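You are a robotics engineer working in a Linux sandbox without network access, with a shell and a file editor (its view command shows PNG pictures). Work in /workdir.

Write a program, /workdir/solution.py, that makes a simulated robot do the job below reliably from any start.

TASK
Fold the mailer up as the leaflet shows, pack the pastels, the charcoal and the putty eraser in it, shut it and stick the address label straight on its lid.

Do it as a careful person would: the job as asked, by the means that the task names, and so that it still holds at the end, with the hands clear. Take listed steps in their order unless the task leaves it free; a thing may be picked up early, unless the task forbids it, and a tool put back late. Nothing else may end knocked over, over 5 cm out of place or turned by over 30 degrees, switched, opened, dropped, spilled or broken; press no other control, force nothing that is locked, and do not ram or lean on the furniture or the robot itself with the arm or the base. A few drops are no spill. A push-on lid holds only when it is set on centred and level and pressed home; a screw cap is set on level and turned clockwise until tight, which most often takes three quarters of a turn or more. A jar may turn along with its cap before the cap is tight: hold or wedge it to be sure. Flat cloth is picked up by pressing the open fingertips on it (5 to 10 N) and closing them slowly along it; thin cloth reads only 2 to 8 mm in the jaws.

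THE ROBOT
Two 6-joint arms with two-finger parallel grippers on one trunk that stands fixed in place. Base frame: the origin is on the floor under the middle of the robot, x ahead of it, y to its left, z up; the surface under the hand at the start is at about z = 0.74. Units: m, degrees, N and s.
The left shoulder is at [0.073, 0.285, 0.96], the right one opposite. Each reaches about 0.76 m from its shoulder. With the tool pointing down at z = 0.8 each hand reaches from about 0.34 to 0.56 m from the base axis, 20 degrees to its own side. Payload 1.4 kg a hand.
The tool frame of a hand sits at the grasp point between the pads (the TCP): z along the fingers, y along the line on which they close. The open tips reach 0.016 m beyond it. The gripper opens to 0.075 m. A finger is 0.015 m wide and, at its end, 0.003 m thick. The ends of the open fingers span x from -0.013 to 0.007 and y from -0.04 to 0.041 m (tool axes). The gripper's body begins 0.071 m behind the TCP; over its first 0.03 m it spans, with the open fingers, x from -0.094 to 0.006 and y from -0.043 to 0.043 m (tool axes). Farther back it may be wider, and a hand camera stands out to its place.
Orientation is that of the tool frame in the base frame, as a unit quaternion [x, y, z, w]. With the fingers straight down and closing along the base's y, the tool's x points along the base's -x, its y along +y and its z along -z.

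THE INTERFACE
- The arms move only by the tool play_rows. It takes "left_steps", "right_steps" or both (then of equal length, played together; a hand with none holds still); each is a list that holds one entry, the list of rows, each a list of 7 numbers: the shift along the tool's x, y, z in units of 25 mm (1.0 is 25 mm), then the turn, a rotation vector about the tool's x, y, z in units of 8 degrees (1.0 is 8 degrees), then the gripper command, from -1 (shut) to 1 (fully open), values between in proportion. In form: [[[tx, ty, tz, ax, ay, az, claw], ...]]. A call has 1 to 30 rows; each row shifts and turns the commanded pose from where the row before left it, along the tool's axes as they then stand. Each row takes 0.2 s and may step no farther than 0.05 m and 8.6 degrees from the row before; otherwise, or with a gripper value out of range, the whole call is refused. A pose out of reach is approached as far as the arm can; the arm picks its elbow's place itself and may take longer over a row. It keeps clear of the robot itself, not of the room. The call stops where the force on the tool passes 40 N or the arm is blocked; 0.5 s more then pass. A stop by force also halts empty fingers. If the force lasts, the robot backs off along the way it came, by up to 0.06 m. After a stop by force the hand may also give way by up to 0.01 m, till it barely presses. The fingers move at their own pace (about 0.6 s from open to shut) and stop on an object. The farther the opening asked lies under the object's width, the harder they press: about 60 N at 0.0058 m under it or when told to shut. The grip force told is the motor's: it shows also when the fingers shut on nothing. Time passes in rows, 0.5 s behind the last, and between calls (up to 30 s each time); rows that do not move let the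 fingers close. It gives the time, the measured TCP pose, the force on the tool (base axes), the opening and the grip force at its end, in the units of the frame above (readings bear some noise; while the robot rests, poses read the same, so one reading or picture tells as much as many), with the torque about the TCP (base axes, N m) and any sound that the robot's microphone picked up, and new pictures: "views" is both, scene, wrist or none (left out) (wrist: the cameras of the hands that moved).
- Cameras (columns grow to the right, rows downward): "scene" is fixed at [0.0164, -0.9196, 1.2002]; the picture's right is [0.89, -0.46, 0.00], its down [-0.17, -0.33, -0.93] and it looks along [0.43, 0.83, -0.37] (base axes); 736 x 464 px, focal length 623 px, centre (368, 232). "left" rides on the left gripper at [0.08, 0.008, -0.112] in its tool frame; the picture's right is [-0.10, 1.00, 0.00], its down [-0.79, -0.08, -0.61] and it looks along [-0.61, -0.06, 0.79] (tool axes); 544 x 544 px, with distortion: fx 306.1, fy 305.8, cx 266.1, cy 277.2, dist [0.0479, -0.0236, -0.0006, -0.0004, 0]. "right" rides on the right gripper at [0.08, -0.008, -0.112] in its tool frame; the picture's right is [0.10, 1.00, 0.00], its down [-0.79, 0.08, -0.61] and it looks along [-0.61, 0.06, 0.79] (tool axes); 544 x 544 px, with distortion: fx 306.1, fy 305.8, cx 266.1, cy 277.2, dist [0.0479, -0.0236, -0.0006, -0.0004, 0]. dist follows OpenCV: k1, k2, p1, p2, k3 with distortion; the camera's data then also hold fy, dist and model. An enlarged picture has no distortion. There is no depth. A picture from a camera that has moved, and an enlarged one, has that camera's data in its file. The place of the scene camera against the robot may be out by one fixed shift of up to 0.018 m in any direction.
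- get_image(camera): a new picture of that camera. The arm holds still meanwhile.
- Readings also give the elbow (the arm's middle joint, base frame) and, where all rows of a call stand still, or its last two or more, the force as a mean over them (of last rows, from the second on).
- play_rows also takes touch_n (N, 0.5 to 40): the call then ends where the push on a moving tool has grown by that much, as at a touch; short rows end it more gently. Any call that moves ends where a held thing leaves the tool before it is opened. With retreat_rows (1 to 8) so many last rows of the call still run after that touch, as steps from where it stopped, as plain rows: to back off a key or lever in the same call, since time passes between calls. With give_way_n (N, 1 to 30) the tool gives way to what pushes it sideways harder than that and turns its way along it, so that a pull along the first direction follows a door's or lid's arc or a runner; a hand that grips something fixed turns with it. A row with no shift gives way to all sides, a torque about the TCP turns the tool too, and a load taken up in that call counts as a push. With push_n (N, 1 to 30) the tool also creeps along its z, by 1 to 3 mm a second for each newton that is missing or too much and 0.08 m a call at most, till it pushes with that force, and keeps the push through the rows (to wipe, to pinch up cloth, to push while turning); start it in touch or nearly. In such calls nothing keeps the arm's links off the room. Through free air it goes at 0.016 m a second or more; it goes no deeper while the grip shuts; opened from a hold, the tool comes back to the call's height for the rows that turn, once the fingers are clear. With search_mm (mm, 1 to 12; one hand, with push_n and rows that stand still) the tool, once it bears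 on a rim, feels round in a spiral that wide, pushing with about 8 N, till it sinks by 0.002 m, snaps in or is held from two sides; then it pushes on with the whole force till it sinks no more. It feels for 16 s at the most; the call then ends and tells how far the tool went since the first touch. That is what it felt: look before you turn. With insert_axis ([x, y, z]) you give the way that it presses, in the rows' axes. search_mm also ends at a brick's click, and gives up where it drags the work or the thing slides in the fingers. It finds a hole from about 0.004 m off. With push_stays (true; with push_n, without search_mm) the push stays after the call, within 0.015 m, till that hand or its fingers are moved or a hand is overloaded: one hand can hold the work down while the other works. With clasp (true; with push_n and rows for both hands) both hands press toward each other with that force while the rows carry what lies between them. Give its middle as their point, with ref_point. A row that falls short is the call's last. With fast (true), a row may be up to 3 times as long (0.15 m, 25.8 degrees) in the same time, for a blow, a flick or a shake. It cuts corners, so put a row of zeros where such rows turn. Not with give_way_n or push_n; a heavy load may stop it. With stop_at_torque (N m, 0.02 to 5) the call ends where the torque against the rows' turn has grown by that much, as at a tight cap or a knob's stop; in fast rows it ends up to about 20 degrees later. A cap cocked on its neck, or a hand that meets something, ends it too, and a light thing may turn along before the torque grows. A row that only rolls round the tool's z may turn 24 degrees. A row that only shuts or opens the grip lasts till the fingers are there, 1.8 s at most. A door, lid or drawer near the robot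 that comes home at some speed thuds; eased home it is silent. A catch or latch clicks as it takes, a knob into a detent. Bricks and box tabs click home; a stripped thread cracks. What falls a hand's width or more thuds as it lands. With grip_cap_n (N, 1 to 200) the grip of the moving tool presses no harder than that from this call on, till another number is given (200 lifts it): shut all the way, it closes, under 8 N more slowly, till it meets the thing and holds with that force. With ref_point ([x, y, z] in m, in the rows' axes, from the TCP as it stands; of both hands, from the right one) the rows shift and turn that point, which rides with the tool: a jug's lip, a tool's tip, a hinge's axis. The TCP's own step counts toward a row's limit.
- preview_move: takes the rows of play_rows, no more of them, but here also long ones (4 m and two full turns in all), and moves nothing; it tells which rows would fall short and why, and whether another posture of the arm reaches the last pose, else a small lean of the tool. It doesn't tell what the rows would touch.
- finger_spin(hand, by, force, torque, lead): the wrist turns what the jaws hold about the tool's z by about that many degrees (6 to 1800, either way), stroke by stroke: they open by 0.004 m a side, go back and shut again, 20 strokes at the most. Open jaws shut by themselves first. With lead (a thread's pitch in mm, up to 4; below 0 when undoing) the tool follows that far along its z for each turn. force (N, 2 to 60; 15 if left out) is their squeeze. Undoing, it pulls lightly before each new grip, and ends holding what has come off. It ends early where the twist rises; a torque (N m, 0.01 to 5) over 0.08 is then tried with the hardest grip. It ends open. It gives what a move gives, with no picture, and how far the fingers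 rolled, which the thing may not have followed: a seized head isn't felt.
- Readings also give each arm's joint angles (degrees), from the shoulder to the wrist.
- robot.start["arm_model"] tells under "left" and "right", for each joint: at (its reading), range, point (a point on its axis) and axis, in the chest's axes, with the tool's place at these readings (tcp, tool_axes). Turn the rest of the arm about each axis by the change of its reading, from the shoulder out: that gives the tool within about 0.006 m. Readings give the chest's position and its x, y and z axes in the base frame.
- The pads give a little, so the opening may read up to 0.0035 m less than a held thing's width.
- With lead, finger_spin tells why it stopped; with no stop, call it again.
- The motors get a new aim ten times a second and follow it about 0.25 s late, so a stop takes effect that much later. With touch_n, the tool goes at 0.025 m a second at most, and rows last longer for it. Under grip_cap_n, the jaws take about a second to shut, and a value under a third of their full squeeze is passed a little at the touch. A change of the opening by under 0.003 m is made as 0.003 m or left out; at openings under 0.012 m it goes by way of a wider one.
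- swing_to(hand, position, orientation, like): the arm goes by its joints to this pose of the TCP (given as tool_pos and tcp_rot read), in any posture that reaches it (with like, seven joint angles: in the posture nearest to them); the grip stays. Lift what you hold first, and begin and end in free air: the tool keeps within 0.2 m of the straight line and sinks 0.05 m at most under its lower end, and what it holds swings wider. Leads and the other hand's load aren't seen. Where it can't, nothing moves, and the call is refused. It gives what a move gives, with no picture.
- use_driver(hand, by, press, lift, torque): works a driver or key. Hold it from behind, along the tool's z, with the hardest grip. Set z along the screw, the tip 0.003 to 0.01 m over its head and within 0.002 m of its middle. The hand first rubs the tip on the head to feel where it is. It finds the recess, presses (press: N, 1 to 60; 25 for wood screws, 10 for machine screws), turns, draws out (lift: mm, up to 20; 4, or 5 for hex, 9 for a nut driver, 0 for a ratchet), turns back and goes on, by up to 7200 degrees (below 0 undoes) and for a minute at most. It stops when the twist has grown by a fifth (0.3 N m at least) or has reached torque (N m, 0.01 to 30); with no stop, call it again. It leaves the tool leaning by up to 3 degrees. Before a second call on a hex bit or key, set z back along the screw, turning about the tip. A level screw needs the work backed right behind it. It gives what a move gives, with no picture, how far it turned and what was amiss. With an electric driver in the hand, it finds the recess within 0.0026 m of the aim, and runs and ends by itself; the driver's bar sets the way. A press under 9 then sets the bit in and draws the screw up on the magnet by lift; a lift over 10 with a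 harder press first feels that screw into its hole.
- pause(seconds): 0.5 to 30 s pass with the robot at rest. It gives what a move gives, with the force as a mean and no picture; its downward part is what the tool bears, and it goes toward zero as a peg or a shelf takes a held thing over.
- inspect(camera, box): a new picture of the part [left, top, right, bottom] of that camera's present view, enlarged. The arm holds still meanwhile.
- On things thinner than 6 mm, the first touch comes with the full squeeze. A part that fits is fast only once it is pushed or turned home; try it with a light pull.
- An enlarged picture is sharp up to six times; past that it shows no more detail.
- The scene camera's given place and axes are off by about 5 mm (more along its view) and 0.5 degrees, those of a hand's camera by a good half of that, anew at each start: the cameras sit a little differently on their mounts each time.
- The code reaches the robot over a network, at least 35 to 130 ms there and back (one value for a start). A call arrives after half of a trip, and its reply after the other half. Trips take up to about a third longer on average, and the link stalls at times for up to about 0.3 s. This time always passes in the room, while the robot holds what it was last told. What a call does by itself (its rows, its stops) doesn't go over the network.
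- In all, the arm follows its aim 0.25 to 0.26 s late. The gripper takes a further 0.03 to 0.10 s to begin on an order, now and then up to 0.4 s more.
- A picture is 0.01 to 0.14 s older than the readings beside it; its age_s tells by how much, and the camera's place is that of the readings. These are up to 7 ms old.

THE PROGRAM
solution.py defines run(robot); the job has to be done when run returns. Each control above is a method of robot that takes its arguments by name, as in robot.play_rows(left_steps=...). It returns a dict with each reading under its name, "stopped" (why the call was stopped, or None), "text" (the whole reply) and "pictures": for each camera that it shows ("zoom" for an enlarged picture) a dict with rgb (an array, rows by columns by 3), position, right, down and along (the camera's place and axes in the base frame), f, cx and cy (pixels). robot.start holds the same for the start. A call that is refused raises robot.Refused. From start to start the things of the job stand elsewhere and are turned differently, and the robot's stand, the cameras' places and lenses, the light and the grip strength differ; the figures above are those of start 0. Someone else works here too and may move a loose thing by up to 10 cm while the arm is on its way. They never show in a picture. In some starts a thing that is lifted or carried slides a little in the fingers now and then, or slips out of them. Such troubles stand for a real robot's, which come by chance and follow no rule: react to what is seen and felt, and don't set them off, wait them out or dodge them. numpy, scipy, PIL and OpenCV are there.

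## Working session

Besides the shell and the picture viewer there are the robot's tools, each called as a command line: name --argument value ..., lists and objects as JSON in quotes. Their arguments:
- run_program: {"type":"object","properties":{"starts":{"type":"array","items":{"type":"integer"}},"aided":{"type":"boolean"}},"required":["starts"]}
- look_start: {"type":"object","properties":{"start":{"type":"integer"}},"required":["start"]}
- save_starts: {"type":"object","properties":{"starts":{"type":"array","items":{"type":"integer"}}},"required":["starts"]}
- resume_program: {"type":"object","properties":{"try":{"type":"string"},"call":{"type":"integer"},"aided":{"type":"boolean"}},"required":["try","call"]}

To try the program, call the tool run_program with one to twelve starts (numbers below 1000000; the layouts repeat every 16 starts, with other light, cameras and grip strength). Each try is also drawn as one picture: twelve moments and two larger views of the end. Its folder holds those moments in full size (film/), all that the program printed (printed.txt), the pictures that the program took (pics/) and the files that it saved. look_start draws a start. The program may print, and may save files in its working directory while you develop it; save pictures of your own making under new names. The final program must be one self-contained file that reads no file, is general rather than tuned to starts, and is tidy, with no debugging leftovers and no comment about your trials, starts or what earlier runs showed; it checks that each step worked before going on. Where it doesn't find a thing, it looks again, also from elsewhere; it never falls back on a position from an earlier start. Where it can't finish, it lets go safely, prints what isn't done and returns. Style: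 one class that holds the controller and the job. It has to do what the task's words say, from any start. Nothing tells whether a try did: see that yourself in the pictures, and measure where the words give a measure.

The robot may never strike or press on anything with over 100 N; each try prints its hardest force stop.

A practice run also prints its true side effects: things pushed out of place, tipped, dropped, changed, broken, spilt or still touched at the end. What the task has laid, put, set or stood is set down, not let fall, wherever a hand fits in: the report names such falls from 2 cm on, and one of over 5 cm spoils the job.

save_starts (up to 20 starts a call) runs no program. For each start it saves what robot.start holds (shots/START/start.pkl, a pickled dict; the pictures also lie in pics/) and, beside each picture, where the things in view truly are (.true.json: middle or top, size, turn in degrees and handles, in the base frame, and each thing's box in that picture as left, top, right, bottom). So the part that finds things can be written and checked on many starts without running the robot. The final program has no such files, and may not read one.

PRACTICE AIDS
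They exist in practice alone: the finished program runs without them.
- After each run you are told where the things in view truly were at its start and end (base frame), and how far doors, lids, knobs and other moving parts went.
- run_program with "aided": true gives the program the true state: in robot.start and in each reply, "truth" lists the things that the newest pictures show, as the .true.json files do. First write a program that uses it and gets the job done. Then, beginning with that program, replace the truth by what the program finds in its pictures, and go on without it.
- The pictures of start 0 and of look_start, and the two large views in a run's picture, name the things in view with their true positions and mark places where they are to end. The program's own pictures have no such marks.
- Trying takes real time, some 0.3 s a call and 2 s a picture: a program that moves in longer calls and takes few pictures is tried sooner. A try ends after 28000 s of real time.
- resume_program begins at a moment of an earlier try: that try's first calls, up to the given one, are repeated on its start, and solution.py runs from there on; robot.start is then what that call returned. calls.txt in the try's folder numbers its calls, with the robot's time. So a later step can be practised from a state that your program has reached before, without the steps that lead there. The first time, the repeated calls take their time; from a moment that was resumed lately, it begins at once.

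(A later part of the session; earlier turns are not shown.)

```bash
cd /workdir && cat dev/ctl.py dev/prints.py
```

```text
# ---------------------------------------------------------------- the job

PARKED = np.array([-8, 4, 101, 73, 90, -8.0])
SURVEY = np.array([(0, 21, 103, 67, 51, -8), (27, -18, 144, -1, 81, 26), (72, 7, 120, 52, 134, -43),
                   (57, 53, 52, 76, 104, -74), (63, 38, 62, 78, 130, 66)], float)
# Where the mailer is sought, from where it should be: shifts (mm) and a turn.
GUESSES = [(0, 0, 0), (0, -10, -4), (0, -10, 4), (0, 12, 0), (70, 0, 0), (-70, 0, 0), (0, 70, 0), (0, -70, 0),
           (0, 25, 25), (0, 25, -25), (60, 60, 0), (-60, 60, 0), (60, -60, 0), (-60, -60, 0)]
POINT = np.array([0, 0, TIP])
UP = np.array([0, 0, 1.0])
# The ways of the fingertips that work on a side: their place across the mailer and above the table (mm), the hand's
# lean, the opening (mm), the push across and up (N), and the angles of the outer wall, the wall's top and the inner wall.
RAISING = np.array([
    (215, 7, 2, 72, 0, 0, 0, 0, 15), (207, 8, 4, 72, -2.5, 0, 0, 0, 16), (203, 25, 13, 64, -3, 1, 0, 3, 22),
    (195, 44, 25, 54, -3, 1, 2, 7, 31), (181, 59, 32, 46, -2.5, 1, 8, 10, 35), (163, 79, 30, 44, -2, 1, 20, 10, 37),
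    (136, 100, 20, 44, -2.5, 1, 40, 10, 36), (105, 112, 10, 44, -2.5, 1, 61, 8, 32), (82, 115, 5, 44, -2.5, 0, 76, 7, 29),
    (135, 105, 20, 50, 0, 0, 53, 1, 19), (188, 90, 34, 50, 0, 0, 33, 0, 22)], float)
CREASING = np.array([
    (152, 39, 35, 36, 0, 0, 33, 0, 22), (152, 39, 35, 0, 0, 0, 34, 15, 5), (157, 31, 14, 0, 2, -3, 31, 43, 2),
    (161, 22, -7, 0, 2, -4, 18, 77, 2), (163, 12, -28, 0, 1.5, -4, 6, 96, 16), (145, 48, -10, 0, 0, 0, 42, 57, 1),
    (145, 48, -10, 30, 0, 0, 31, 50, 18), (138, 95, -10, 40, 0, 0, 31, 50, 18), (140, 145, 0, 50, 0, 0, 31, 50, 18)], float)
ROLLING = np.array([
    (200, 120, 30, 60, 0, 0, 31, 50, 18), (195, 78, 30, 60, 0, 0, 31, 50, 18), (140, 64, 30, 60, -2, 0, 51, 73, 24),
    (105, 70, 28, 54, -3, -1, 73, 72, 23), (86, 62, 25, 44, -3, -3, 82, 77, 26), (84, 48, 16, 38, -3, -4, 88, 92, 33),
    (85, 33, 6, 34, -2, -3, 90, 95, 48), (87, 16, 0, 32, -1, 0, 90, 92, 66)], float)
WING_CORNER = np.array([141, 243, 0]) * MM
OVER_SIDE = rx(20) @ down(-90)
SIDE_HOME = {"fear": 89.6, "bear": 89.6, "outer": 89.6, "top": 86, "inner": 93}
LID_GRIP = {h: grip_on("lid", (s * 76, 184), (-s * 0.77, -0.64), (s, 0)) for h, s in SIDE.items()}
CORNER = np.array([-7.5 * MM, 0, TIP])
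# The way of the fingertips that lay the label down: their place along the lid and above it (mm).
LAYING = [(6.5, 77), (-4, 66), (-13, 54), (-20, 40), (-23, 27), (-25, 16)]
BOARD, FEEDER = TABLE + 8 * MM, TABLE + 75 * MM
GOODS_PLACES = [(0.42, -0.34), (0.3, -0.34), (0.52, -0.34), (0.42, -0.48), (0.3, -0.48), (0.42, -0.22)]
LABEL_PLACES = [(0.39, 0.38), (0.3, 0.36), (0.47, 0.4), (0.36, 0.5), (0.36, 0.25)]
# For each of the goods: how far from its middle it is gripped (mm), with what force (N), and where in the mailer
# its left end is set down (mm).
PACKING = {"charcoal": (10, 10, (-63, 8)), "pastels": (18, 10, (-73, -7)), "putty eraser": (0, 6, (30, -7))}


class Unfinished(Exception):
    """A step has not had its effect."""


def require(condition, trouble):
    if not condition:
        raise Unfinished(trouble)


class Job:
    def __init__(self, robot):
        self.robot = robot
        self.reply = robot.start
        chest = np.array(robot.start["chest position"])
        self.chain = {h: make_chain(robot.start["arm_model"][h], chest) for h in HANDS}
        self.errors = {h: ERROR_MEAN.copy() for h in HANDS}
        self.mount = dict(MOUNTS)
        self.heading = {h: np.zeros(6) for h in HANDS}
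        self.opening = {h: 75 for h in HANDS}
        self.command, self.aimed, self.goal = {}, {}, {}
        self.resync()
        self.adrift = set()
        self.mailer = self.home = self.label = self.carrier = self.clamping = self.pin = self.set_down = None
        self.angles = dict.fromkeys(list(PANELS)[1:], 0.0)
        self.locked = set()
        self.holding = {}
        self.clicks = 0

    # ------------------------------------------------------------ readings

    def joints(self, h):
        return np.array(self.reply[h + "_joint angles"])[JOINTS]

    def read_pose(self, h):
        return pose(self.reply[h + "_tool_pos"], Rotation.from_quat(self.reply[h + "_tcp_rot"]).as_matrix())

    def gap(self, h):
        return self.reply[h + "_finger_gap"]

    def force(self, h):
        return np.array(self.reply[h + "_wrist_force"])

    def hand(self, h):
        """Where the hand truly is."""
        q, chain = self.joints(h), self.chain[h]
        return self.read_pose(h) @ inv(forward(chain, q)[0]) @ self.posed(h, q - PLAY * self.heading[h])

    def posed(self, h, q):
        return true_forward(self.chain[h], self.errors[h], q)

    def tip(self, h, local=POINT):
        """A point of the hand in the mailer's frame, in millimetres."""
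        return apply(inv(self.mailer) @ self.hand(h), local) / MM

    def take(self, reply):
        before = {h: self.joints(h) for h in HANDS}
        self.reply = reply
        self.clicks += reply["text"].count("click")
        for h in HANDS:
            moved = self.joints(h) - before[h]
            self.heading[h] = np.clip(self.heading[h] + moved / 0.15 * (np.abs(moved) > 0.15), -1, 1)
        if self.carrier:
            h, grip = self.carrier
            T = self.hand(h) @ grip
            self.mailer = flat_pose(T[0, 3], T[1, 3], yaw_of(T))

    def attach(self, h):
        """From now on the mailer is taken to move with this hand."""
        self.carrier = h, inv(self.hand(h)) @ self.mailer

    def aim_at(self, h, q):
        self.command[h], self.aimed[h], self.goal[h] = forward(self.chain[h], q)[0], q, self.posed(h, q)

    def resync(self):
        for h in HANDS:
            self.command[h], self.aimed[h], self.goal[h] = self.read_pose(h), self.joints(h), self.hand(h)

    # ------------------------------------------------------------ motion

    def at(self, point, R, local=POINT):
        """The hand's pose with its point `local` on `point` (mm) and turned by R, both in the mailer's frame."""
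        return self.mailer @ hand_at(np.array(point, float) * MM, R, local)

    def posture(self, h, goal):
        q, margin = any_inverse(self.chain[h], self.errors[h], goal)
        if margin < 0.5:
            raise Unfinished(f"the {h} hand can't reach {np.round(goal[:3, 3], 3)}: {np.round(q)}")
        return q

    def pressing(self, h, point, R, force, local=POINT, moment=(0, 0, 0)):
        """As `at`, but so far beyond that the soft joints push there with `force` and twist with `moment`."""
        q = self.posture(h, self.at(point, R, local))
        T, points, axes = forward(self.chain[h], q)
        M = self.mailer[:3, :3]
        torque = np.cross(axes, apply(T, local) - points) @ M @ force + axes @ M @ moment
        return self.posed(h, q + np.degrees(torque / STIFFNESS))

    def move(self, paths, speed=0.15, rest=0, jaws=None, halts=3, **options):
        """Takes each hand through its poses, in step with the other; `jaws` is the opening (mm), or one for each pose."""
        paths = {h: [p] if isinstance(p, np.ndarray) else list(p) for h, p in paths.items()}
        legs = max(map(len, paths.values()))
        paths = {h: [self.goal[h]] + p + p[-1:] * (legs - len(p)) for h, p in paths.items()}
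        goals, marks = {h: [] for h in paths}, []
        for i in range(legs):
            steps = [untwist(inv(p[i]) @ p[i + 1]) for p in paths.values()]
            n = max(max(np.linalg.norm(s[:3]) / (0.2 * speed), np.degrees(np.linalg.norm(s[3:])) / 7.5) for s in steps)
            n = max(1, int(np.ceil(n - 1e-6)))
            marks.append(n + (marks[-1] if marks else -1))
            for h, p in paths.items():
                goals[h] += [blend(p[i], p[i + 1], k / n) for k in range(1, n)] + [p[i + 1]]
        goals = {h: g + g[-1:] * rest for h, g in goals.items()}
        openings = {h: np.interp(range(len(g)), marks, np.broadcast_to(self.opening[h] if jaws is None else jaws, legs))
                    for h, g in goals.items()}
        postures = {h: self.plan(h, g) for h, g in goals.items()}
        count = marks[-1] + 1 + rest
        for i in range(0, count, 30):
            rows = {h + "_steps": [self.rows(h, q[i:i + 30], openings[h][i:i + 30])] for h, q in postures.items()}
            self.take(self.robot.play_rows(**rows, **options))
            halt = re.search(r"(?:stopped in|the arm can:) rows? (\d+)", self.reply["text"])
            done = i + int(halt[1]) if halt else min(i + 30, count)
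            for h in goals:
                self.aim_at(h, postures[h][done - 1])
                self.opening[h] = openings[h][done - 1]
            if halt or self.reply["stopped"]:
                self.after_halt(goals)
                require(halts, "an arm is halted time and again")
                if done < count:
                    self.move({h: g[done:] for h, g in goals.items()}, speed, halts=halts - 1,
                              jaws=None if jaws is None else openings[h][done:], **options)
                return

    def after_halt(self, moving):
        """Readies the hands to take up a move that has ended early, unless an arm has met something."""
        stopped, idle = self.reply["stopped"], {h: self.goal[h] for h in HANDS if h not in moving}
        self.adrift.update(HANDS if stopped else moving)
        if stopped:
            self.resync()
            require("left the tool" in stopped, stopped)
            if idle:
                self.move(idle, speed=0.05, halts=1)
        else:
            short = re.search(r"short by ([\d.]+) m and ([\d.]+) deg", self.reply["text"])
            require(short and float(short[1]) < 0.012 and float(short[2]) < 6, "an arm fell short of its aim")

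    def plan(self, h, goals):
        postures = [self.aimed[h]]
        for goal in goals:
            q, margin = inverse(self.chain[h], self.errors[h], goal, postures[-1])
            require(margin > 0.3, f"the {h} hand can't reach {np.round(goal[:3, 3], 3)}")
            postures.append(q)
        return postures[1:]

    def rows(self, h, postures, openings):
        poses = [self.command[h]] + [forward(self.chain[h], q)[0] for q in postures]
        steps = [untwist(inv(a) @ b) for a, b in zip(poses, poses[1:])]
        return [np.r_[step[:3] / 0.025, np.degrees(step[3:]) / 8, np.clip(opening / 37.5 - 1, -1, 1)].tolist()
                for step, opening in zip(steps, openings)]

    def glide(self, goals, **options):
        """Takes each hand by its joints to a pose or a posture."""
        ends = {h: g if g.ndim == 1 else self.posture(h, g) for h, g in goals.items()}
        n = max(int(np.abs(q - self.aimed[h]).max() / 4.5) + 1 for h, q in ends.items())
        return self.move({h: [self.posed(h, k) for k in np.linspace(self.aimed[h], q, n + 1)[1:]]
                          for h, q in ends.items()}, speed=0.24, **options)

    def can_reach(self, h, goal):
        q, margin = any_inverse(self.chain[h], self.errors[h], goal)
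        if margin < 4:
            return False
        rows = self.rows(h, np.linspace(self.aimed[h], q, 9)[1:], [75] * 8)
        return "short" not in self.robot.preview_move(**{h + "_steps": [rows]})["text"]

    def jaws(self, h, opening, **options):
        self.move({h: self.goal[h]}, jaws=opening, **options)

    def rise(self, *hands, height=0.94):
        self.move({h: shifted(self.goal[h], (0, 0, max(0.0, height - self.goal[h][2, 3]))) for h in hands})

    def park(self, *hands):
        """Takes the hands out of the way, where one that has been halted gets an exact aim again."""
        away = {h: PARKED for h in hands if np.abs(self.aimed[h] - PARKED).max() > 1}
        if away:
            self.glide(away)
        for h in sorted(self.adrift.intersection(hands)):
            T = self.command[h]
            self.take(self.robot.swing_to(hand=h, position=T[:3, 3].tolist(), like=self.reply[h + "_joint angles"],
                                          orientation=Rotation.from_matrix(T[:3, :3]).as_quat().tolist()))
            self.adrift.remove(h)

    def settle(self, h, goal, within=1.0 * MM, tries=3, local=POINT):
        """Shifts the command until the fingertips rest at `goal`."""
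        for _ in range(tries):
            miss = apply(goal, local) - apply(self.hand(h), local)
            if np.linalg.norm(miss) < within:
                break
            self.move({h: shifted(self.goal[h], miss)}, rest=1)

    # ------------------------------------------------------------ seeing

    def look(self, h):
        view = make_view(self.robot.get_image(camera=h)["pictures"][h])
        view.hand, view.gap, view.q = h, self.gap(h), self.joints(h) - PLAY * self.heading[h]
        view.slip = view.T @ inv(MOUNTS[h]) @ inv(forward(self.chain[h], self.joints(h))[0])
        view.T = view.slip @ self.posed(h, view.q) @ self.mount[h]
        hide(view, [apply(inv(self.mount[h]), hull) for hull in hand_hulls(view.gap)], 6)
        g = OTHER[h]
        joints = forward(self.chain[g], self.joints(g))[1]
        links = [(self.hand(g), hull) for hull in hand_hulls(self.gap(g)) + WRIST_HULLS]
        links += [(np.eye(4), np.vstack([joints[i] + BALL, joints[i + 1] + BALL])) for i in (2, 3)]
        hide(view, [apply(inv(view.T) @ T, hull) for T, hull in links], 8)
        return view

    def facing(self, eye, target, frame=None):
        """The hand's pose that shows `target` from `eye` (mm) in the part of the picture that the fingers leave free."""
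        R = aim(np.subtract(target, eye), -UP) @ ry(15)
        return (self.mailer if frame is None else frame) @ hand_at(np.multiply(eye, MM), R, MOUNTS["left"][:3, 3] * (1, 0, 1))

    def locate(self, h, **doubt):
        """Learns the mailer's place and shape from the hand's camera; the named creases may stand anywhere in a range."""
        view, best = self.look(h), None
        loose = [name for name, angle in self.angles.items() if abs(angle) > 3 and name not in self.locked]
        for x, y, yaw in GUESSES:
            far = np.hypot(x, y) > 20
            if best and (far or best.share > 0.75):
                break
            fit = fit_mailer(view, self.mailer @ flat_pose(x * MM, y * MM, yaw, 0), self.angles, doubt, loose)
            if fit and fit.share > (best.share if best else 0.6 if far else 0.45):
                best = fit
        self.seen(view, best, doubt)
        require(best, "the mailer isn't seen where it was")
        self.mailer, self.angles = best.mailer, best.angles
        if self.carrier:
            self.attach(self.carrier[0])

    def side_view(self, h, **doubt):
        self.glide({h: self.facing((SIDE[h] * 260, -110, 270), (SIDE[h] * 90, 0, 35))}, rest=2)
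        self.locate(h, **doubt)

    def sight(self, h, name, near, least=0.68, **search):
        """The pose of a thing's top, if the hand's camera shows it in the plane of `near`."""
        top, score = find_print(self.look(h), name, near, **search)
        self.sighted(name, top, score)
        return top if score > least else None

    def search(self, h, name, places, level, **search):
        """Looks down at one place after another until a thing shows."""
        for x, y in places:
            near = flat_pose(x, y, -90, level)
            self.glide({h: self.facing((0, (0.26 - x) * 700, (1.05 - level) / MM), (0, 0, 0), near)}, jaws=75, rest=2)
            top = self.sight(h, name, near, **search)
            if top is not None:
                return top
        raise Unfinished(f"the {name} can't be found")

    def survey(self):
        """Looks at the flat blank from many postures to learn where it and the hands truly are."""
        views = []
        self.rise(*HANDS)
        self.park(*HANDS)
        for h in HANDS:
            for i, q in enumerate(SURVEY):
                self.glide({h: q}, jaws=0 if i == 3 else 75, rest=2)
                view = self.look(h)
                view.blank, view.information, share = fit_blank(view, find_blank(view)[0])
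                self.say(h[0] + '%.2f' % share)
                if share > 0.7:
                    views.append(view)
            self.park(h)
            require(sum(view.hand == h for view in views) > 2, f"the {h} hand's camera doesn't show the blank")
        misfit = self.calibrate(views)
        self.say('misfit', np.round(misfit, 1))
        require(misfit.max() < 12, "the pictures of the blank don't agree")

    def calibrate(self, views):
        """Fits the arms' errors and the blank's place to the pictures of the flat blank."""
        n = len(ERROR_MEAN)
        for h in HANDS:
            self.mount[h] = fit_mount(h, [v for v in views if v.hand == h])
        noise = np.diag(np.array([0.4 * MM] * 3 + [0.002] * 3) ** 2)
        roots = [np.linalg.inv(np.linalg.cholesky(9 * np.linalg.inv(v.information) + noise)) for v in views]

        def residual(x):
            parts = []
            for v, root in zip(views, roots):
                errors = x[:n] if v.hand == "left" else x[n:2 * n]
                camera = v.slip @ true_forward(self.chain[v.hand], errors, v.q) @ self.mount[v.hand]
                parts.append(root @ untwist(inv(camera) @ flat_pose(*x[-3:]) @ inv(v.blank)))
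            return np.concatenate(parts)

        seen = views[-1].T @ views[-1].blank
        place = [seen[0, 3], seen[1, 3], yaw_of(seen)]
        x = prior = np.r_[ERROR_MEAN, ERROR_MEAN, place]
        spread = np.r_[ERROR_SPREAD, ERROR_SPREAD, 0.1, 0.1, 20]
        for scale in (200, 20, 4):
            x, _, r = solve(residual, x, prior, spread, scale, sigma=1, rounds=2)
        self.errors, self.mailer = {"left": x[:n], "right": x[n:2 * n]}, flat_pose(*x[-3:])
        for h in HANDS:
            self.goal[h] = self.posed(h, self.aimed[h])
        return np.abs(r).reshape(-1, 6).max(1)


# ---------------------------------------------------------------- the goods and the label in a picture

def painted(size, *patches):
    """A thing's size and its top's print at one pixel a millimetre; a patch is its x and y bounds and its colour."""
    xs, ys = (np.arange(*patches[0][i:i + 2]) + 0.5 for i in (0, 2))
    image = np.zeros((len(ys), len(xs), 3), "f4")
    for left, right, near, far, colour in patches:
        image[np.ix_((ys > near) & (ys < far), (xs > left) & (xs < right))] = colour
    return SimpleNamespace(size=np.array(size, float), corner=np.array(patches[0][0:3:2]),
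                           image=np.log(cv2.GaussianBlur(image, (0, 0), 2.8, sigmaY=1.8) + 12))


PASTEL_TINTS = [(190, 182, 158), (190, 165, 48), (188, 125, 134), (185, 90, 37), (142, 37, 34), (72, 43, 32)]
PRINTS = {
    "pastels": painted((100, 52, 18), (-46, 46, -24, 24, (188, 185, 177)), (-24, 24, 16, 22, 125), (-39, 39, -21, -15, 115),
                       *[(14 * i - 41, 14 * i - 29, -11, 10, tint) for i, tint in enumerate(PASTEL_TINTS)]),
    "charcoal": painted((125, 32, 16), (-57, 57, -12, 12, (36, 36, 40)), (-50, 50, 1, 8, 105), (-24, 24, -11, -6, (76, 72, 64))),
    "putty eraser": painted((46, 34, 16), (-20, 20, -15, 15, (165, 90, 42)), (-13, 13, 2, 8, (180, 135, 108)),
                            (-18, 18, -8, -2, (180, 135, 108))),
    "label": painted((76, 114, 0), (-44, 44, -52, 62, 50), (-44, 44, -52, -26, 120), (-38, 38, -57, 57, 190),
                     (-26, 26, -44, -22, 110), (-31, 31, -11, -5, (175, 125, 125)), (-31, 29, 6, 35, 165), (-32, 14, 42, 49, 140)),
}


def likeness(seen, stencil):
    """How well (up to 1) the stencil fits at each place, whatever shade or glare spreads over it."""
    rows, columns = stencil.shape[:2]
    v, u = np.mgrid[-1:1:rows * 1j, -1:1:columns * 1j].reshape(2, -1)
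    slopes = np.linalg.qr(np.c_[u ** 0, u, v, u * u])[0].T[1:].reshape(-1, rows, columns).astype("f4")
    pattern = stencil - stencil.mean((0, 1)) - sum(k * (k * stencil.mean(2)).sum() for k in slopes)[..., None]
    overlap = cv2.matchTemplate(np.ascontiguousarray(seen[..., :3]), pattern, cv2.TM_CCORR)
    mean, square = (cv2.blur(im, (columns, rows), anchor=(0, 0))[:len(overlap), :len(overlap[0])] for im in (seen, seen ** 2))
    energy = (square - mean ** 2)[..., :3].sum(2) * rows * columns
    energy -= 3 * sum(cv2.matchTemplate(seen[..., :3].mean(2), k, cv2.TM_CCORR) ** 2 for k in slopes)
    tint = mean[..., :3] - stencil.mean((0, 1))
    unlike = 0.6 * np.ptp(tint, axis=2) + 0.3 * np.maximum(np.abs(tint[..., 1]) - 0.3, 0) + (mean[..., 3] < 0.8)
    return 2 * overlap / (energy + (pattern ** 2).sum()) - unlike


def find_print(view, name, near, reach=200, swing=180):
    """Where a thing's printed top lies in the plane of the pose `near`, and how well (up to 1) the picture shows it."""
    top, soft = PRINTS[name], np.dstack([cv2.GaussianBlur(view.colour, (0, 0), 0.9), view.valid])
    for cell, reach, turns in ((2, reach, np.arange(-swing, swing, 6)), (1, 5, np.arange(-5, 5.1, 0.5))):
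        stencil, found = cv2.resize(top.image, None, fx=1 / cell, fy=1 / cell, interpolation=cv2.INTER_AREA), []
        gx, gy = np.meshgrid(*(np.arange(-reach, reach + n * cell, cell) + cell / 2 + c
                               for n, c in zip(stencil.shape[1::-1], top.corner)))
        grid = np.stack([gx, gy, 0 * gx], -1).reshape(-1, 3) * MM
        for angle in turns:
            T = near @ pose(R=rz(angle))
            seen = sample(soft, project(view, apply(inv(view.T) @ T, grid)).reshape(*gx.shape, 2))
            seen = cv2.GaussianBlur(seen, (0, 0), 2.5 / cell, sigmaY=1.3 / cell)
            seen[..., :3] = np.log(seen[..., :3] + 12) * seen[..., 3:] + stencil.mean((0, 1)) * (1 - seen[..., 3:])
            _, best, _, at = cv2.minMaxLoc(likeness(seen, stencil))
            found.append((best, T @ pose(np.r_[np.multiply(at, cell) - reach, 0] * MM)))
        best, near = max(found, key=lambda item: item[0])
    return near, best


def fit_label(view, guess, spread, free=114):
    """The label's pose near `guess`, if the pale rim of its `free` length (mm) shows there."""
    p, n = outline(np.array([(-38, -57), (38, -57), (38, 57), (-38, 57)]) * MM, 3 * MM)
    p, n = (np.c_[k, np.zeros(len(k))][p[:, 1] > (56.9 - free) * MM] for k in (p, n))
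    T0, x, red = inv(view.T) @ guess, np.zeros(6), np.log(view.colour[..., 0] + 12)
    for reach in (22, 14, 8, 4, 2):
        pixels, normals = edge_pixels(view, T0 @ twist(x), (p, np.cross((0, 0, 1), n), n))
        offset, strength = find_steps(red, pixels, normals, reach, -1)
        goal = pixels + offset[:, None] * normals
        beyond = np.max([sample(red, goal + k * normals) for k in (3, 5, 7, 9)], 0)
        use = (strength > 0.2) & (beyond < sample(red, goal - 2 * normals) - 0.15) & (sample(view.valid, goal) > 0.5)
        if use.sum() < 25:
            return None
        x, _, r = solve(lambda x: ((project(view, apply(T0 @ twist(x), p[use])) - goal[use]) * normals[use]).sum(1),
                        x, np.zeros(6), spread, reach * 0.5)
    return guess @ twist(x) if (np.abs(r) < 1.5).sum() > 25 else None
```

```bash
cd /workdir && cat dev/fold.py
```

```text
    # ------------------------------------------------------------ ways to handle card

    def crease(self, name, **angles):
        """A crease's frame (mm) in the mailer's: x along it, y toward its flap when flat, z to the inner side."""
        panel = PANELS[name]
        frame = panel_poses({**self.angles, **angles})[panel.parent] @ pose(
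            panel.pivot, np.column_stack([panel.axis, np.cross(UP, panel.axis), UP]))
        return pose(frame[:3, 3] / MM, frame[:3, :3])

    def hover(self, h, point, R, height=110, **options):
        self.glide({h: self.at((point[0], point[1], height), R)}, **options)

    def hold(self, h, point, R, force=22, height=110):
        """Pins the mailer to the table with the shut fingertips."""
        self.hover(h, point, R, height, jaws=0)
        self.move({h: self.at((*point, 10), R)}, rest=1)
        self.move({h: [self.at((*point, 2), R), self.pressing(h, (*point, 3), R, (0, 0, -force))]}, speed=0.04)
        self.pin = np.array([*point, 3.0])
        self.note(h, 'hold')

    def lift_off(self, *hands, height=110):
        """Takes the load off the hands, then lifts them straight up."""
        rests = {h: self.hand(h) for h in hands}
        self.move({h: [shifted(T, (0, 0, 5 * MM)), shifted(T, (0, 0, TABLE + height * MM - apply(T, POINT)[2]))]
                   for h, T in rests.items()})

    def toward_pin(self, point, force, most=0.6):
        """The force, with its level part turned toward the finger that holds the mailer so that this won't spin."""
        level, way = force * (1, 1, 0), unit((self.pin - point) * (1, 1, 0))
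        side = np.cross(UP, level)
        return force + side * np.clip(way @ side / max(way @ level, 1e-6), -most, most)

    def drag(self, goal, across, level):
        """Slides the mailer to `goal` under a fingertip of each hand, `across` from its middle and at that `level` (mm)."""
        ahead = {h: 350 + level - apply(self.mailer, (s * across * MM, 0, 0))[0] / MM for h, s in SIDE.items()}
        spots = {h: np.array([s * across, np.clip(ahead[h], -40, max(40, ahead[h] - level - 55)), level]) for h, s in SIDE.items()}
        R = {h: ry(SIDE[h] * 10) @ rx(5) @ down(-90) for h in HANDS}
        self.glide({h: self.at(spots[h] + (0, 0, 100 - level / 2), R[h]) for h in HANDS}, jaws=0, rest=2)
        self.locate("right")
        self.move({h: self.at(spots[h] + (0, 0, 7), R[h]) for h in HANDS}, rest=1)
        self.move({h: [self.pressing(h, spots[h], R[h], -force * UP) for force in (4, 14)] for h in HANDS}, speed=0.04)
        start, paths, touch = self.mailer, {h: [] for h in HANDS}, {h: self.tip(h) * MM for h in HANDS}
        for u in np.linspace(0, 1, 6):
            self.mailer = blend(start, goal, u)
            for h in HANDS:
                way = (apply(goal, touch[h]) - apply(start, touch[h])) @ self.mailer[:3, :3]
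                pull = 7 * way / max(np.linalg.norm(way), 10 * MM)
                paths[h].append(self.pressing(h, touch[h] / MM, R[h], pull - 15 * UP))
        self.mailer = start
        self.move(paths, speed=0.08, rest=1)
        self.mailer = goal
        for _ in range(5):
            miss = {h: (apply(goal, touch[h]) - apply(self.hand(h), POINT)) * (1, 1, 0) for h in HANDS}
            if max(map(np.linalg.norm, miss.values())) < 3 * MM:
                break
            self.move({h: shifted(self.goal[h], miss[h]) for h in HANDS}, speed=0.05)
        self.lift_off(*HANDS, height=110 + level / 2)

    def at_home(self, within):
        miss = inv(self.home) @ self.mailer
        return np.linalg.norm(miss[:2, 3]) < within * MM and abs(yaw_of(miss)) < within / 2.8

    def slide_home(self, across, level, within):
        for _ in range(4):
            if self.at_home(within):
                return
            self.drag(self.home, across, level)
            self.park("left")
            self.side_view("right")
        require(self.at_home(1.5 * within), "the mailer won't slide to its working place")

    def pry(self, h, name, along, edge, upright, rise, slack=2.5, press=28):
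        """Lifts a flat flap with one hand: a fingertip pins the card at the crease, the other squeezes the flap's
        cut edge, and the hand rolls about the first."""
        C, gap = self.crease(name), min(edge + 6, 74)
        axis, out = C[:3, 0], C[:3, 1]
        side = np.sign(upright[:, 1] @ out)
        corner = -0.007 * np.sign(upright[2, 0]) * (abs(upright[2, 0]) > 0.1)
        outer, R = np.array([corner, side * gap / 2 * MM, TIP]), turn(axis, -2.4) @ upright
        middle, foot, doubt = outer * (1, 0, 1), apply(C, (along, edge + slack, -1.5)), {}

        def rolled(angle):
            return self.pressing(h, pin, turn(axis, angle) @ R, -press * UP, inner, crease_moment(name, angle) * axis)

        self.glide({h: self.at(foot + 100 * UP, rx(15) @ R, outer)}, jaws=gap)
        for bias in (1.2, 1.2, 1.5, 0.9, 1.2, 1.5):
            self.move({h: self.at(foot + 30 * UP, R, outer)}, jaws=gap, rest=2)
            self.locate(h, **doubt)
            if self.angles[name] > 9:
                return
            over, doubt = self.at(foot + 7 * UP, R, outer), {name: (0, 30)}
            self.move({h: over}, speed=0.08, rest=1)
            self.settle(h, over, local=outer)
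            spot = apply(inv(self.mailer) @ self.goal[h], middle) / MM * (1, 1, 0) - 1.5 * UP
            self.move({h: [self.at(spot, R, middle)] * 3 + [self.pressing(h, spot, R, (3 - press) * UP, middle, moment * axis)
                                                            for moment in (0.3, bias)]}, speed=0.03, rest=1)
            self.note(h, 'down', outer)
            self.move({h: shifted(self.goal[h], np.clip(self.force(h)[2] - press, -6, 4) / 2 * MM * UP)})
            self.jaws(h, gap - 20, grip_cap_n=9, rest=6)
            inner = np.array([corner, -side * self.gap(h) / 2, TIP])
            pin, spare = self.tip(h, inner) * (1, 1, 0) + 3 * UP, self.gap(h) / MM - edge
            self.note(h, 'pinned', inner)
            if spare > -5:
                flex = self.goal[h][:3, 3] - rolled(0)[:3, 3]
                for angles, squeeze in (((2, 4, 8), 9), (np.linspace(8, rise, 13), 13)):
                    self.turning({h: [shifted(rolled(angle), flex * (1 - angle / rise)) for angle in angles]},
                                 [{name: angle} for angle in angles], speed=0.06, rest=1, grip_cap_n=squeeze)
                    self.note(h, 'pried' if squeeze > 9 else 'lifted', inner)
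                if self.gap(h) > (edge - 9) * MM:
                    self.dwell(h, 'held', 8)
                    self.angles[name] = 15
                    return
            self.angles[name] = 0
            self.withdraw(h, opening=gap, by=25)
            foot = foot + out * (2.5 if spare < -13 else min(spare + 1.5, 0))
        raise Unfinished(f"the {name} flap can't be lifted")

    def hook(self, h, name, along, edge, upright, end, depth=12):
        """Hooks the shut fingers behind the edge of a flap that stands a little up, and pulls it up to `end`."""
        C, begin = self.crease(name), self.angles[name]
        axis, out = C[:3, 0], C[:3, 1]

        def behind(angle, off=0.0):
            roll = turn(axis, np.interp(angle, (begin, 40, 100), (0, 3, 55)))
            point = apply(C @ pose(R=rx(angle)), (along, edge, -1.5)) + roll @ ((3.5 + off) * out - depth * UP)
            return point + UP * max(0, 3 - point[2]), roll @ upright

        point, R = behind(begin, 2)
        self.hover(h, point, R, height=70, jaws=0)
        self.move({h: self.at(point + 35 * UP, R)}, rest=2)
        self.locate(h, **{name: (0, 40)})
        begin = self.angles[name]
        point, R = behind(begin, 2)
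        self.move({h: self.at(point + 20 * UP, R)}, rest=1)
        self.settle(h, self.at(point + 20 * UP, R))
        self.move({h: self.at(point, R)}, speed=0.05, rest=1)
        self.note(h, 'behind')
        angles, path = np.linspace(begin, end, 11), []
        for angle in angles:
            point, R = behind(angle)
            pull = max(crease_moment(name, angle, begin) / (edge * MM), 2)
            force = C[:3, :3] @ rx(angle) @ (0, -pull * np.interp(angle, (70, 100), (1, 2)), pull)
            path.append(self.pressing(h, point, R, self.toward_pin(point, force, np.interp(angle, (70, 100), (0.6, 0)))))
        self.turning({h: path}, [{name: angle} for angle in angles], speed=0.06)
        for _ in range(3):
            miss = (self.tip(h) - point) @ out + 4
            self.note(h, 'hooked %.0f' % miss)
            if miss < 3:
                break
            self.move({h: shifted(self.goal[h], self.mailer[:3, :3] @ out * -min(1.5 * miss, 12) * MM)}, speed=0.05, rest=1)
        lag = np.linalg.norm(apply(self.goal[h], POINT) - apply(self.hand(h), POINT))
        require(lag > 12 * MM, f"the fingers have slipped off the {name} wall")

    def turning(self, paths, states, **options):
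        """Moves the hands while the creases pass through these states."""
        self.move(paths, **options)
        self.angles.update(states[-1])

    def withdraw(self, h, opening, by):
        """Unloads a hand, opens it and draws it back along its fingers."""
        T = self.hand(h)
        self.move({h: [T @ pose((0, 0, -2 * MM))] * 3}, jaws=[self.opening[h]] * 2 + [opening], rest=2)
        self.move({h: T @ pose((0, 0, -by * MM))}, grip_cap_n=200)

    def fold(self, h, name, along, edge, upright, end, leans=(0, 20)):
        """Gets under a flap that stands a little up and carries it round to the angle `end`."""
        C = self.crease(name)
        out = C[:3, 1]
        self.hover(h, apply(C, (along, edge + 10, 0)), turn(C[:3, 0], -leans[0]) @ upright, jaws=0, rest=2)
        self.locate(h, **{name: (0, 100)})
        begin = self.angles[name]
        depth = min(14.0, edge * np.sin(np.radians(begin)) - 6.5)
        path, angles = [], np.linspace(begin, end, int((end - begin) / 9) + 2)
        for angle in angles:
            flap = C @ pose(R=rx(angle))
            R = turn(C[:3, 0], -np.interp(angle, (begin, 70), leans)) @ upright
            slant = np.radians(max(80 - angle, 0))
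            point = apply(flap, (along, edge - depth * np.cos(slant), -3.5 - depth * np.sin(slant)))
            force = flap[:3, :3] @ (0, -2, crease_moment(name, angle, begin) / ((edge - depth / 2) * MM))
            path.append(self.pressing(h, point, R, self.toward_pin(point, force)))
            if angle == begin:
                self.move({h: self.at(point + 13 * out + 20 * UP, R)})
                self.move({h: self.at(point + 11 * out, R)}, speed=0.05)
        self.turning({h: path}, [{name: angle} for angle in angles], speed=0.08)
        self.dwell(h, 'folded')
        back = [apply(C @ pose(R=rx(angle)), (along, reach, -3.5)) for angle, reach in
                ((end - 20, edge - depth + 3), (end - 45, edge), (end - 65, edge + 25))]
        self.turning({h: [self.at(point, R) for point in back]},
                     [{name: angle} for angle in (end - 20, end - 45, 0.6 * end)], speed=0.1)
        self.note(h, 'let go')

    def dwell(self, h, tag, seconds=20):
        self.take(self.robot.pause(seconds=seconds))
        self.note(h, tag)

    def held(self, grip, **angles):
        """The hand's pose in the mailer's frame (mm) when it has `grip` and the creases stand at `angles`."""
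        T = panel_poses({**self.angles, **angles})[grip.panel] @ grip.pose
        return T[:3, 3] / MM, T[:3, :3]

    def pinch(self, h, grip, opening=45, **angles):
        """Comes down along a flap and takes it by its faces, which sets its crease to `angles`."""
        now, (point, R) = self.held(grip)[0], self.held(grip, **angles)
        self.glide({h: self.at(now - 100 * R[:, 2], R)}, jaws=opening, grip_cap_n=200)
        self.move({h: self.at(now, R)}, rest=1)
        self.holding[h] = grip.panel
        self.turning({h: [self.at(point, R)]}, [angles], jaws=0, speed=0.04, rest=3)
        self.note(h, 'pinched')
        require(MM < self.gap(h) < 9 * MM, f"the fingers have missed the {grip.panel} panel")

    def against(self, name, angle, spot, R, off=0.0):
        """Where the shut fingertips are when they lie against a flap's outer face at `spot` of the flat blank."""
        P = panel_poses({**self.angles, name: angle})[name]
        ribs = RIBS @ R.T @ P[:3, :3] + np.array([*spot, 0]) * MM
        over = inside(PANELS[name].shape, ribs[:, :2])
        return apply(P, (spot[0] * MM, spot[1] * MM, -ribs[over, 2].max() - off * MM)) / MM, P[:3, 2]

    def push_round(self, h, name, spot, turned, end, way_in):
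        """Pushes a flap that stands in the air round its crease and holds it there till the fold has set."""
        rest, C = self.angles.get(name, 0), self.crease(name)
        radius = np.linalg.norm(np.cross(np.array([*spot, 1.5]) * MM - PANELS[name].pivot, PANELS[name].axis))
        start = self.against(name, rest, spot, turned(rest), off=15)[0]
        self.glide({h: self.at(start + way_in, turned(rest))}, jaws=0)
        self.move({h: self.at(start, turned(rest))}, rest=1)
        self.note(h, 'behind')
        angles, path = np.linspace(rest, end, int((end - rest) / 10) + 2), []
        for angle in angles:
            point, normal = self.against(name, angle, spot, turned(angle))
            path.append(self.pressing(h, point, turned(angle), normal * crease_moment(name, min(angle - rest, 50)) / radius))
        self.turning({h: path}, [{name: angle} for angle in angles], speed=0.08)
        for _ in range(3):
            miss = (point - self.tip(h)) @ normal
            self.note(h, 'miss %.0f' % miss)
            if miss < 2:
                break
            self.move({h: shifted(self.goal[h], self.mailer[:3, :3] @ normal * min(1.5 * miss, 12) * MM)}, speed=0.05)
        self.dwell(h, 'bent')
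        angles = np.linspace(end, 0.6 * end - 15, 6)[1:]
        self.turning({h: [self.at(self.against(name, angle, spot, turned(angle))[0], turned(angle)) for angle in angles]},
                     [{name: max(angle, 0.6 * end)} for angle in angles])
        self.move({h: shifted(self.goal[h] @ pose((0, 0, -35 * MM)), 25 * MM * UP)})
        self.note(h, 'let go')

    def clamp(self, h, lean=25, front=89):
        """Holds the mailer by its front wall, slides it to its working place and presses it to the table."""
        s = SIDE[h]
        if self.holding.get(h) != "front" or h in self.adrift:
            self.release(*HANDS)
            self.clamping = grip_on("front", (s * 45, -105), (-s * np.tan(np.radians(lean)), 1), (s, 0))
            self.pinch(h, self.clamping, front=89)
        elif self.at_home(10):
            return
        self.carrier, grip = None, self.clamping
        self.mailer = self.home
        self.move({h: self.at(*self.held(grip, front=89))}, speed=0.06, rest=1)
        self.settle(h, self.goal[h], within=3 * MM)
        self.turning({h: [self.pressing(h, *self.held(grip, front=front), -18 * UP)]}, [{"front": front}], speed=0.04)
        self.attach(h)
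        self.pin = self.held(grip)[0]
        self.note(h, 'clamped')

    def release(self, *hands):
        """Has these hands let go of the front wall or the lid and stand back."""
        for h in hands:
            panel = self.holding.pop(h, None)
            if self.carrier and self.carrier[0] == h:
                self.carrier = None
            if panel == "lid":
                T, way = self.hand(h), (self.mailer[:3, 0] * SIDE[h] * 95 + 35 * UP) * MM
                upright = pose(T[:3, 3], self.at(*self.held(LID_GRIP[h], back=88, lid=-8))[:3, :3])
                self.move({h: T}, jaws=75, rest=3)
                self.move({h: shifted(upright, way)})
            elif panel:
                self.withdraw(h, opening=35, by=60 if panel == "front" else 75)
            self.park(h)

    def leave(self, h, height=150):
        self.lift_off(h, height=height)
        self.park(h)

    # ------------------------------------------------------------ the steps

    def square_up(self):
        """Lays the blank square between the label feeder and the goods; one whose lid would catch on the leaflet is
        turned short of it first."""
        if self.label is None:
            self.find_label()
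        if apply(self.mailer, WING_CORNER)[1] < self.label[1, 3] - 0.497:
            self.work_at(min(0.37, self.label[0, 3] - 0.02))
            self.slide_home(130, 3, within=10)
        self.work_at(0.37)
        self.slide_home(130, 3, within=7)

    def work_at(self, x, aside=0.0, yaw=-90):
        y = self.label[1, 3] - 0.35
        self.home = flat_pose(min(x, self.label[0, 3] + 0.08), np.clip(y + aside, min(y, -0.09), max(y, 0.13)), yaw)

    def front_wall(self, h):
        g, s = OTHER[h], SIDE[h]
        if self.angles["front"] < 9:
            if not self.at_home(10):
                self.square_up()
            self.park(g)
            self.pry(h, "front", -s * 40, 70.3, ry(s * 25) @ down(90 - 90 * s), 41, slack=0.5)
            self.withdraw(h, opening=75, by=25)
            self.glide({h: self.at((s * 60, -90, 130), down(90 - 90 * s))}, rest=2)
            self.locate(h, front=(0, 40))
            self.park(h)
            require(self.angles["front"] > 8, "the front wall has fallen flat again")
        self.hold(g, (-s * 42, 24), rx(5) @ ry(-s * 38) @ down(90 + 90 * s), height=110)
        self.fold(h, "front", -s * 32, 70.3, ry(s * 30) @ down(90 - 90 * s), 156)
        self.leave(h, 130)
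        self.lift_off(g, height=130)
        self.angles.update(fearL=-26, fearR=-26)
        self.side_view(g, front=(0, 125))
        require(self.angles["front"] > 72, "the front wall doesn't stand")

    def fold_ear(self, h, name, spot, turned, way_in, look):
        """Bends an ear so far that it springs back to nearly square."""
        look(h, **{name: (-50, 110 if self.angles[name] > 20 else 25)})
        for end in (142, 149):
            if self.angles[name] < 81.5:
                self.push_round(h, name, spot, turned, end if self.angles[name] > 66 else 142, way_in)
                self.lift_off(h, height=120)
                look(h, **{name: (-50, 120)})
        require(self.angles[name] > 72, "an ear isn't folded in")

    def front_ear(self, h):
        s = SIDE[h]

        def turned(angle):
            swing, out, forward = (np.interp(angle, (-30, 10, 40, 120), k)
                                   for k in ((64, 42, 35, 35), (28, 32, 35, 35), (3, 10, 8, 0)))
            return rx(forward) @ ry(s * out) @ down(-90 + s * swing)

        self.work_at(0.405)
        self.clamp(OTHER[h], front=86.5)
        self.fold_ear(h, "fear" + h[0].upper(), (s * 135, -85), turned, (s * 40, 0, 60), self.side_view)

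    def back_wall(self, h):
        """One hand pulls the wall upright by its ear; the other then takes the lid by a wing and bends the wall over."""
        g, s = OTHER[h], SIDE[h]
        self.work_at(0.37)
        if self.angles["back"] < 38:
            self.clamp(g)
            self.park(h)
            if self.angles["back"] < 9:
                self.pry(h, "back", s * 108, 67.6, down(90 - 90 * s), 38)
                self.withdraw(h, opening=75, by=32)
            self.hook(h, "back", s * 116, 67, ry(s * 25) @ down(90 - 90 * s), 104)
            self.angles["back"] = 98
            taken = any(self.tried(self.catch_lid, g) for _ in range(2))
            eased = {h: self.hand(h) @ pose((0, 0, -3 * MM))}
            self.move({**eased, g: self.propping(g, 98, 0, 50, 12)} if taken else eased, speed=0.05)
            self.move({h: self.goal[h] @ pose((0, 0, -40 * MM))})
            self.leave(h, 170)
            require(taken, "the lid can't be caught")
        else:
            self.take_lid(g)
        self.note(g, 'has it')
        states = np.linspace((98, 0), (140, -34), 6)[1:]
        self.turning({g: [self.propping(g, a, b, 0.55 * a, 14) for a, b in states]},
                     [{"back": a, "lid": b} for a, b in states], speed=0.06)
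        self.dwell(g, 'bent')
        states = np.linspace((140, -34), (92, -24), 6)[1:]
        self.turning({g: [self.propping(g, a, b, 82, 12) for a, b in states]},
                     [{"back": a, "lid": b} for a, b in states], speed=0.06, rest=2)
        self.note(g, 'propped')
        self.attach(g)

    def catch_lid(self, h):
        self.release(h)
        self.tried(self.side_view, h, back=(60, 115), lid=(-15, 15))
        self.pinch(h, LID_GRIP[h], 75)

    def take_lid(self, h):
        if self.holding.get(h) != "lid":
            self.release(*HANDS)
            self.pinch(h, LID_GRIP[h], 75, back=88, lid=-8)
        elif h not in self.adrift:
            return
        self.carrier = None
        self.turning({h: [self.propping(h, 92, -24, 82, 12)]}, [{"back": 92, "lid": -24}], speed=0.05)
        self.attach(h)

    def propping(self, h, back, lid, rest, weight):
        """The pose in which a hand that pinches the lid holds the back wall at an angle and presses it to the table."""
        point, R = self.held(LID_GRIP[h], back=back, lid=lid)
        wall, hinge = crease_moment("back", back, rest), crease_moment("lid", lid)
        arm = rx(back) @ (0, 0.0711, 0)
        force = np.array([0, (-weight * arm[1] - wall + hinge) / arm[2], -weight])
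        moment = np.array([hinge, 0, 0]) - np.cross(point * MM - arm - (point[0] * MM, 0.059, 0), force)
        return self.pressing(h, point, R, force, moment=moment)

    def prop(self, h):
        """Holds the mailer by its lid, with the back wall upright, and slides it to its working place."""
        self.take_lid(h)
        self.side_view(OTHER[h], back=(50, 115), lid=(-40, 30))
        if not self.at_home(8):
            self.carrier = None
            self.move({h: self.propping(h, 90, -24, 86, 2)}, speed=0.05, rest=1)
            self.mailer = self.home
            self.move({h: self.propping(h, 90, -24, 86, 2)}, speed=0.04, rest=1)
            self.settle(h, self.at(*self.held(LID_GRIP[h], back=90, lid=-24)), within=4 * MM, tries=2)
            self.note(h, 'slid home')
            self.turning({h: [self.propping(h, 92, -24, 82, 12)]}, [{"back": 92, "lid": -24}], speed=0.05, rest=1)
            self.attach(h)
            self.note(h, 'rehomed')

    def true_up(self, h, **doubt):
        """Looks at the back wall, which the other hand holds, and has that hand set it upright."""
        g = OTHER[h]
        for _ in range(4):
            self.side_view(h, back=(50, 115), lid=(-40, 30), **doubt)
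            miss = self.angles["back"] - (88.5 if self.angles["bear" + h[0].upper()] > 66 else 87)
            if abs(miss) < 2.5:
                break
            self.carrier = None
            self.move({g: shifted(self.goal[g], self.mailer[:3, 1] * np.clip(miss, -12, 12) * MM)}, speed=0.04)
            self.attach(g)

    def back_ear(self, h, look):
        s = SIDE[h]

        def turned(angle):
            swing, out, forward = (np.interp(angle, (-15, 25, 70, 120), k)
                                   for k in ((-20, -5, 30, 55), (52, 56, 45, 45), (-8, 18, 32, 24)))
            return rx(forward) @ ry(s * out) @ down(-90 + s * swing)

        self.fold_ear(h, "bear" + h[0].upper(), (s * 134, 97), turned, (s * 42, -5, 32), look)

    def beside(self, h, x, z, lean, push=0, lift=0, deep=False):
        """A pose over a side; in a `deep` one the whole inner wall fits between the fingers."""
        s, (y, R) = SIDE[h], (-22, rx(-10) @ OVER_SIDE) if deep else (-8, OVER_SIDE)
        return self.pressing(h, (s * x, y, z), ry(s * lean) @ R, np.array([s * push, 0, lift]))

    def trace(self, h, way, deep=False, **options):
        names = [part + h[0].upper() for part in ("outer", "top", "inner")]
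        self.turning({h: [self.beside(h, *row[:3], *row[4:6], deep) for row in way]},
                     [dict(zip(names, row[6:])) for row in way], jaws=[row[3] for row in way], **options)

    def raise_side(self, h):
        """Pries the side's end up, gets a finger behind it and swings the whole side up."""
        name = "inner" + h[0].upper()
        if self.angles[name] < 9:
            self.pry(h, name, 8 * SIDE[h], 68, OVER_SIDE, 42, slack=3.5)
            self.withdraw(h, opening=75, by=30)
        self.glide({h: self.beside(h, 225, 100, 0)}, jaws=72, grip_cap_n=200, rest=2)
        self.locate(h, **{name: (0, 40)})
        require(self.angles[name] > 8, "the inner wall has fallen flat again")
        start = self.beside(h, *RAISING[0, :3])
        self.move({h: shifted(start, 30 * MM * UP)})
        self.move({h: start}, speed=0.06, rest=1)
        self.settle(h, start, within=1.5 * MM, tries=2)
        self.note(h, 'behind')
        self.trace(h, RAISING[1:], speed=0.06)
        self.note(h, 'raised')

    def crease_side(self, h):
        """Pinches the side down to the crease at its top and bends it there, so that it will fold at both creases."""
        self.glide({h: self.beside(h, *RAISING[-1, :3], deep=True)})
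        self.trace(h, CREASING[:1], deep=True, speed=0.08, rest=1)
        self.note(h, 'inserted')
        self.settle(h, self.goal[h], within=2 * MM, tries=1)
        self.jaws(h, 0, rest=4)
        self.note(h, 'pinched')
        require(MM < self.gap(h) < 9 * MM, f"the fingers have missed the {h} side")
        self.trace(h, CREASING[1:], deep=True, speed=0.06)
        self.note(h, 'creased')

    def roll_side(self, h):
        """One finger rolls the inner wall over the ears while the other backs the outer wall; both then squeeze it home."""
        self.glide({h: self.beside(h, *ROLLING[0, :3])}, jaws=60, grip_cap_n=200)
        self.trace(h, ROLLING[1:], speed=0.045, rest=3)
        self.note(h, 'forked')
        self.trace(h, [(95, 15, 0, 0, 0, 0, 90, 80, 100)], rest=5)
        self.note(h, 'squeezed')
        self.jaws(h, 0, grip_cap_n=14, rest=2)
        self.trace(h, [(95, 12, 0, 0, 0, -force, 90, 85, 95) for force in (10, 18)], speed=0.03, rest=1)
        self.note(h, 'slid')
        self.withdraw(h, opening=30, by=90)

    def side_wall(self, h):
        outer, top, inner = (self.angles[part + h[0].upper()] for part in ("outer", "top", "inner"))
        self.park(h)
        if outer < 15:
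            self.raise_side(h)
            self.crease_side(h)
        elif top + inner < 45:
            self.glide({h: self.beside(h, 215, 135, 33)}, jaws=60, grip_cap_n=200)
            self.crease_side(h)
        self.roll_side(h)

    def press_side(self, h):
        s, names = SIDE[h], [part + h[0].upper() for part in ("outer", "top", "inner")]
        R = rx(8) @ down(90 - 90 * s)
        self.glide({h: self.at((s * 95, 0, 100), R)}, jaws=0)
        self.move({h: self.at((s * 95, 0, 81), R)}, rest=1)
        self.turning({h: [self.pressing(h, (s * 94, 0, 74), R, -force * UP) for force in (5, 28)]},
                     [dict(zip(names, (90, 88, 92)))] * 2, speed=0.03, rest=1)
        self.note(h, 'pressed')
        self.lift_off(h, height=130)

    def side(self, h):
        """Folds a back ear in and rolls that side over its ears, while the other hand holds the mailer."""
        g, tag = OTHER[h], h[0].upper()
        if self.locked:
            self.work_at(min(0.37, self.label[0, 3] + 0.04), SIDE[h] * 0.04, -94 if h == "right" else -90)
            self.clamp(g, front=86)
        else:
            self.prop(g)
        look = self.side_view if self.locked else self.true_up
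        if self.angles["bear" + tag] < 66:
            self.back_ear(h, look)
        else:
            look(h)
        if self.locked:
            self.work_at(0.37, SIDE[h] * 0.04)
            self.clamp(g, front=86)
        else:
            self.move({g: shifted(self.goal[g], -4 * MM * UP)})
        self.clicks = 0
        self.side_wall(h)
        if self.locked:
            self.release(g)
        for _ in range(2):
            self.press_side(h)
            if self.clicks:
                break
        else:
            self.angles.update({"top" + tag: 35, "inner" + tag: 70})
            self.side_view(h, **{"outer" + tag: (0, 95)})
            require(self.angles["outer" + tag] > 80, f"the {h} side's tabs haven't clicked home")
        self.lock(front=89.4, back=89.5, **{part + tag: angle for part, angle in SIDE_HOME.items()})
        self.park(h)
        self.release(g)
        self.side_view(h, lid=(-40, 30))

    def lock(self, **angles):
        self.angles.update(angles)
        self.locked.update(angles)
```

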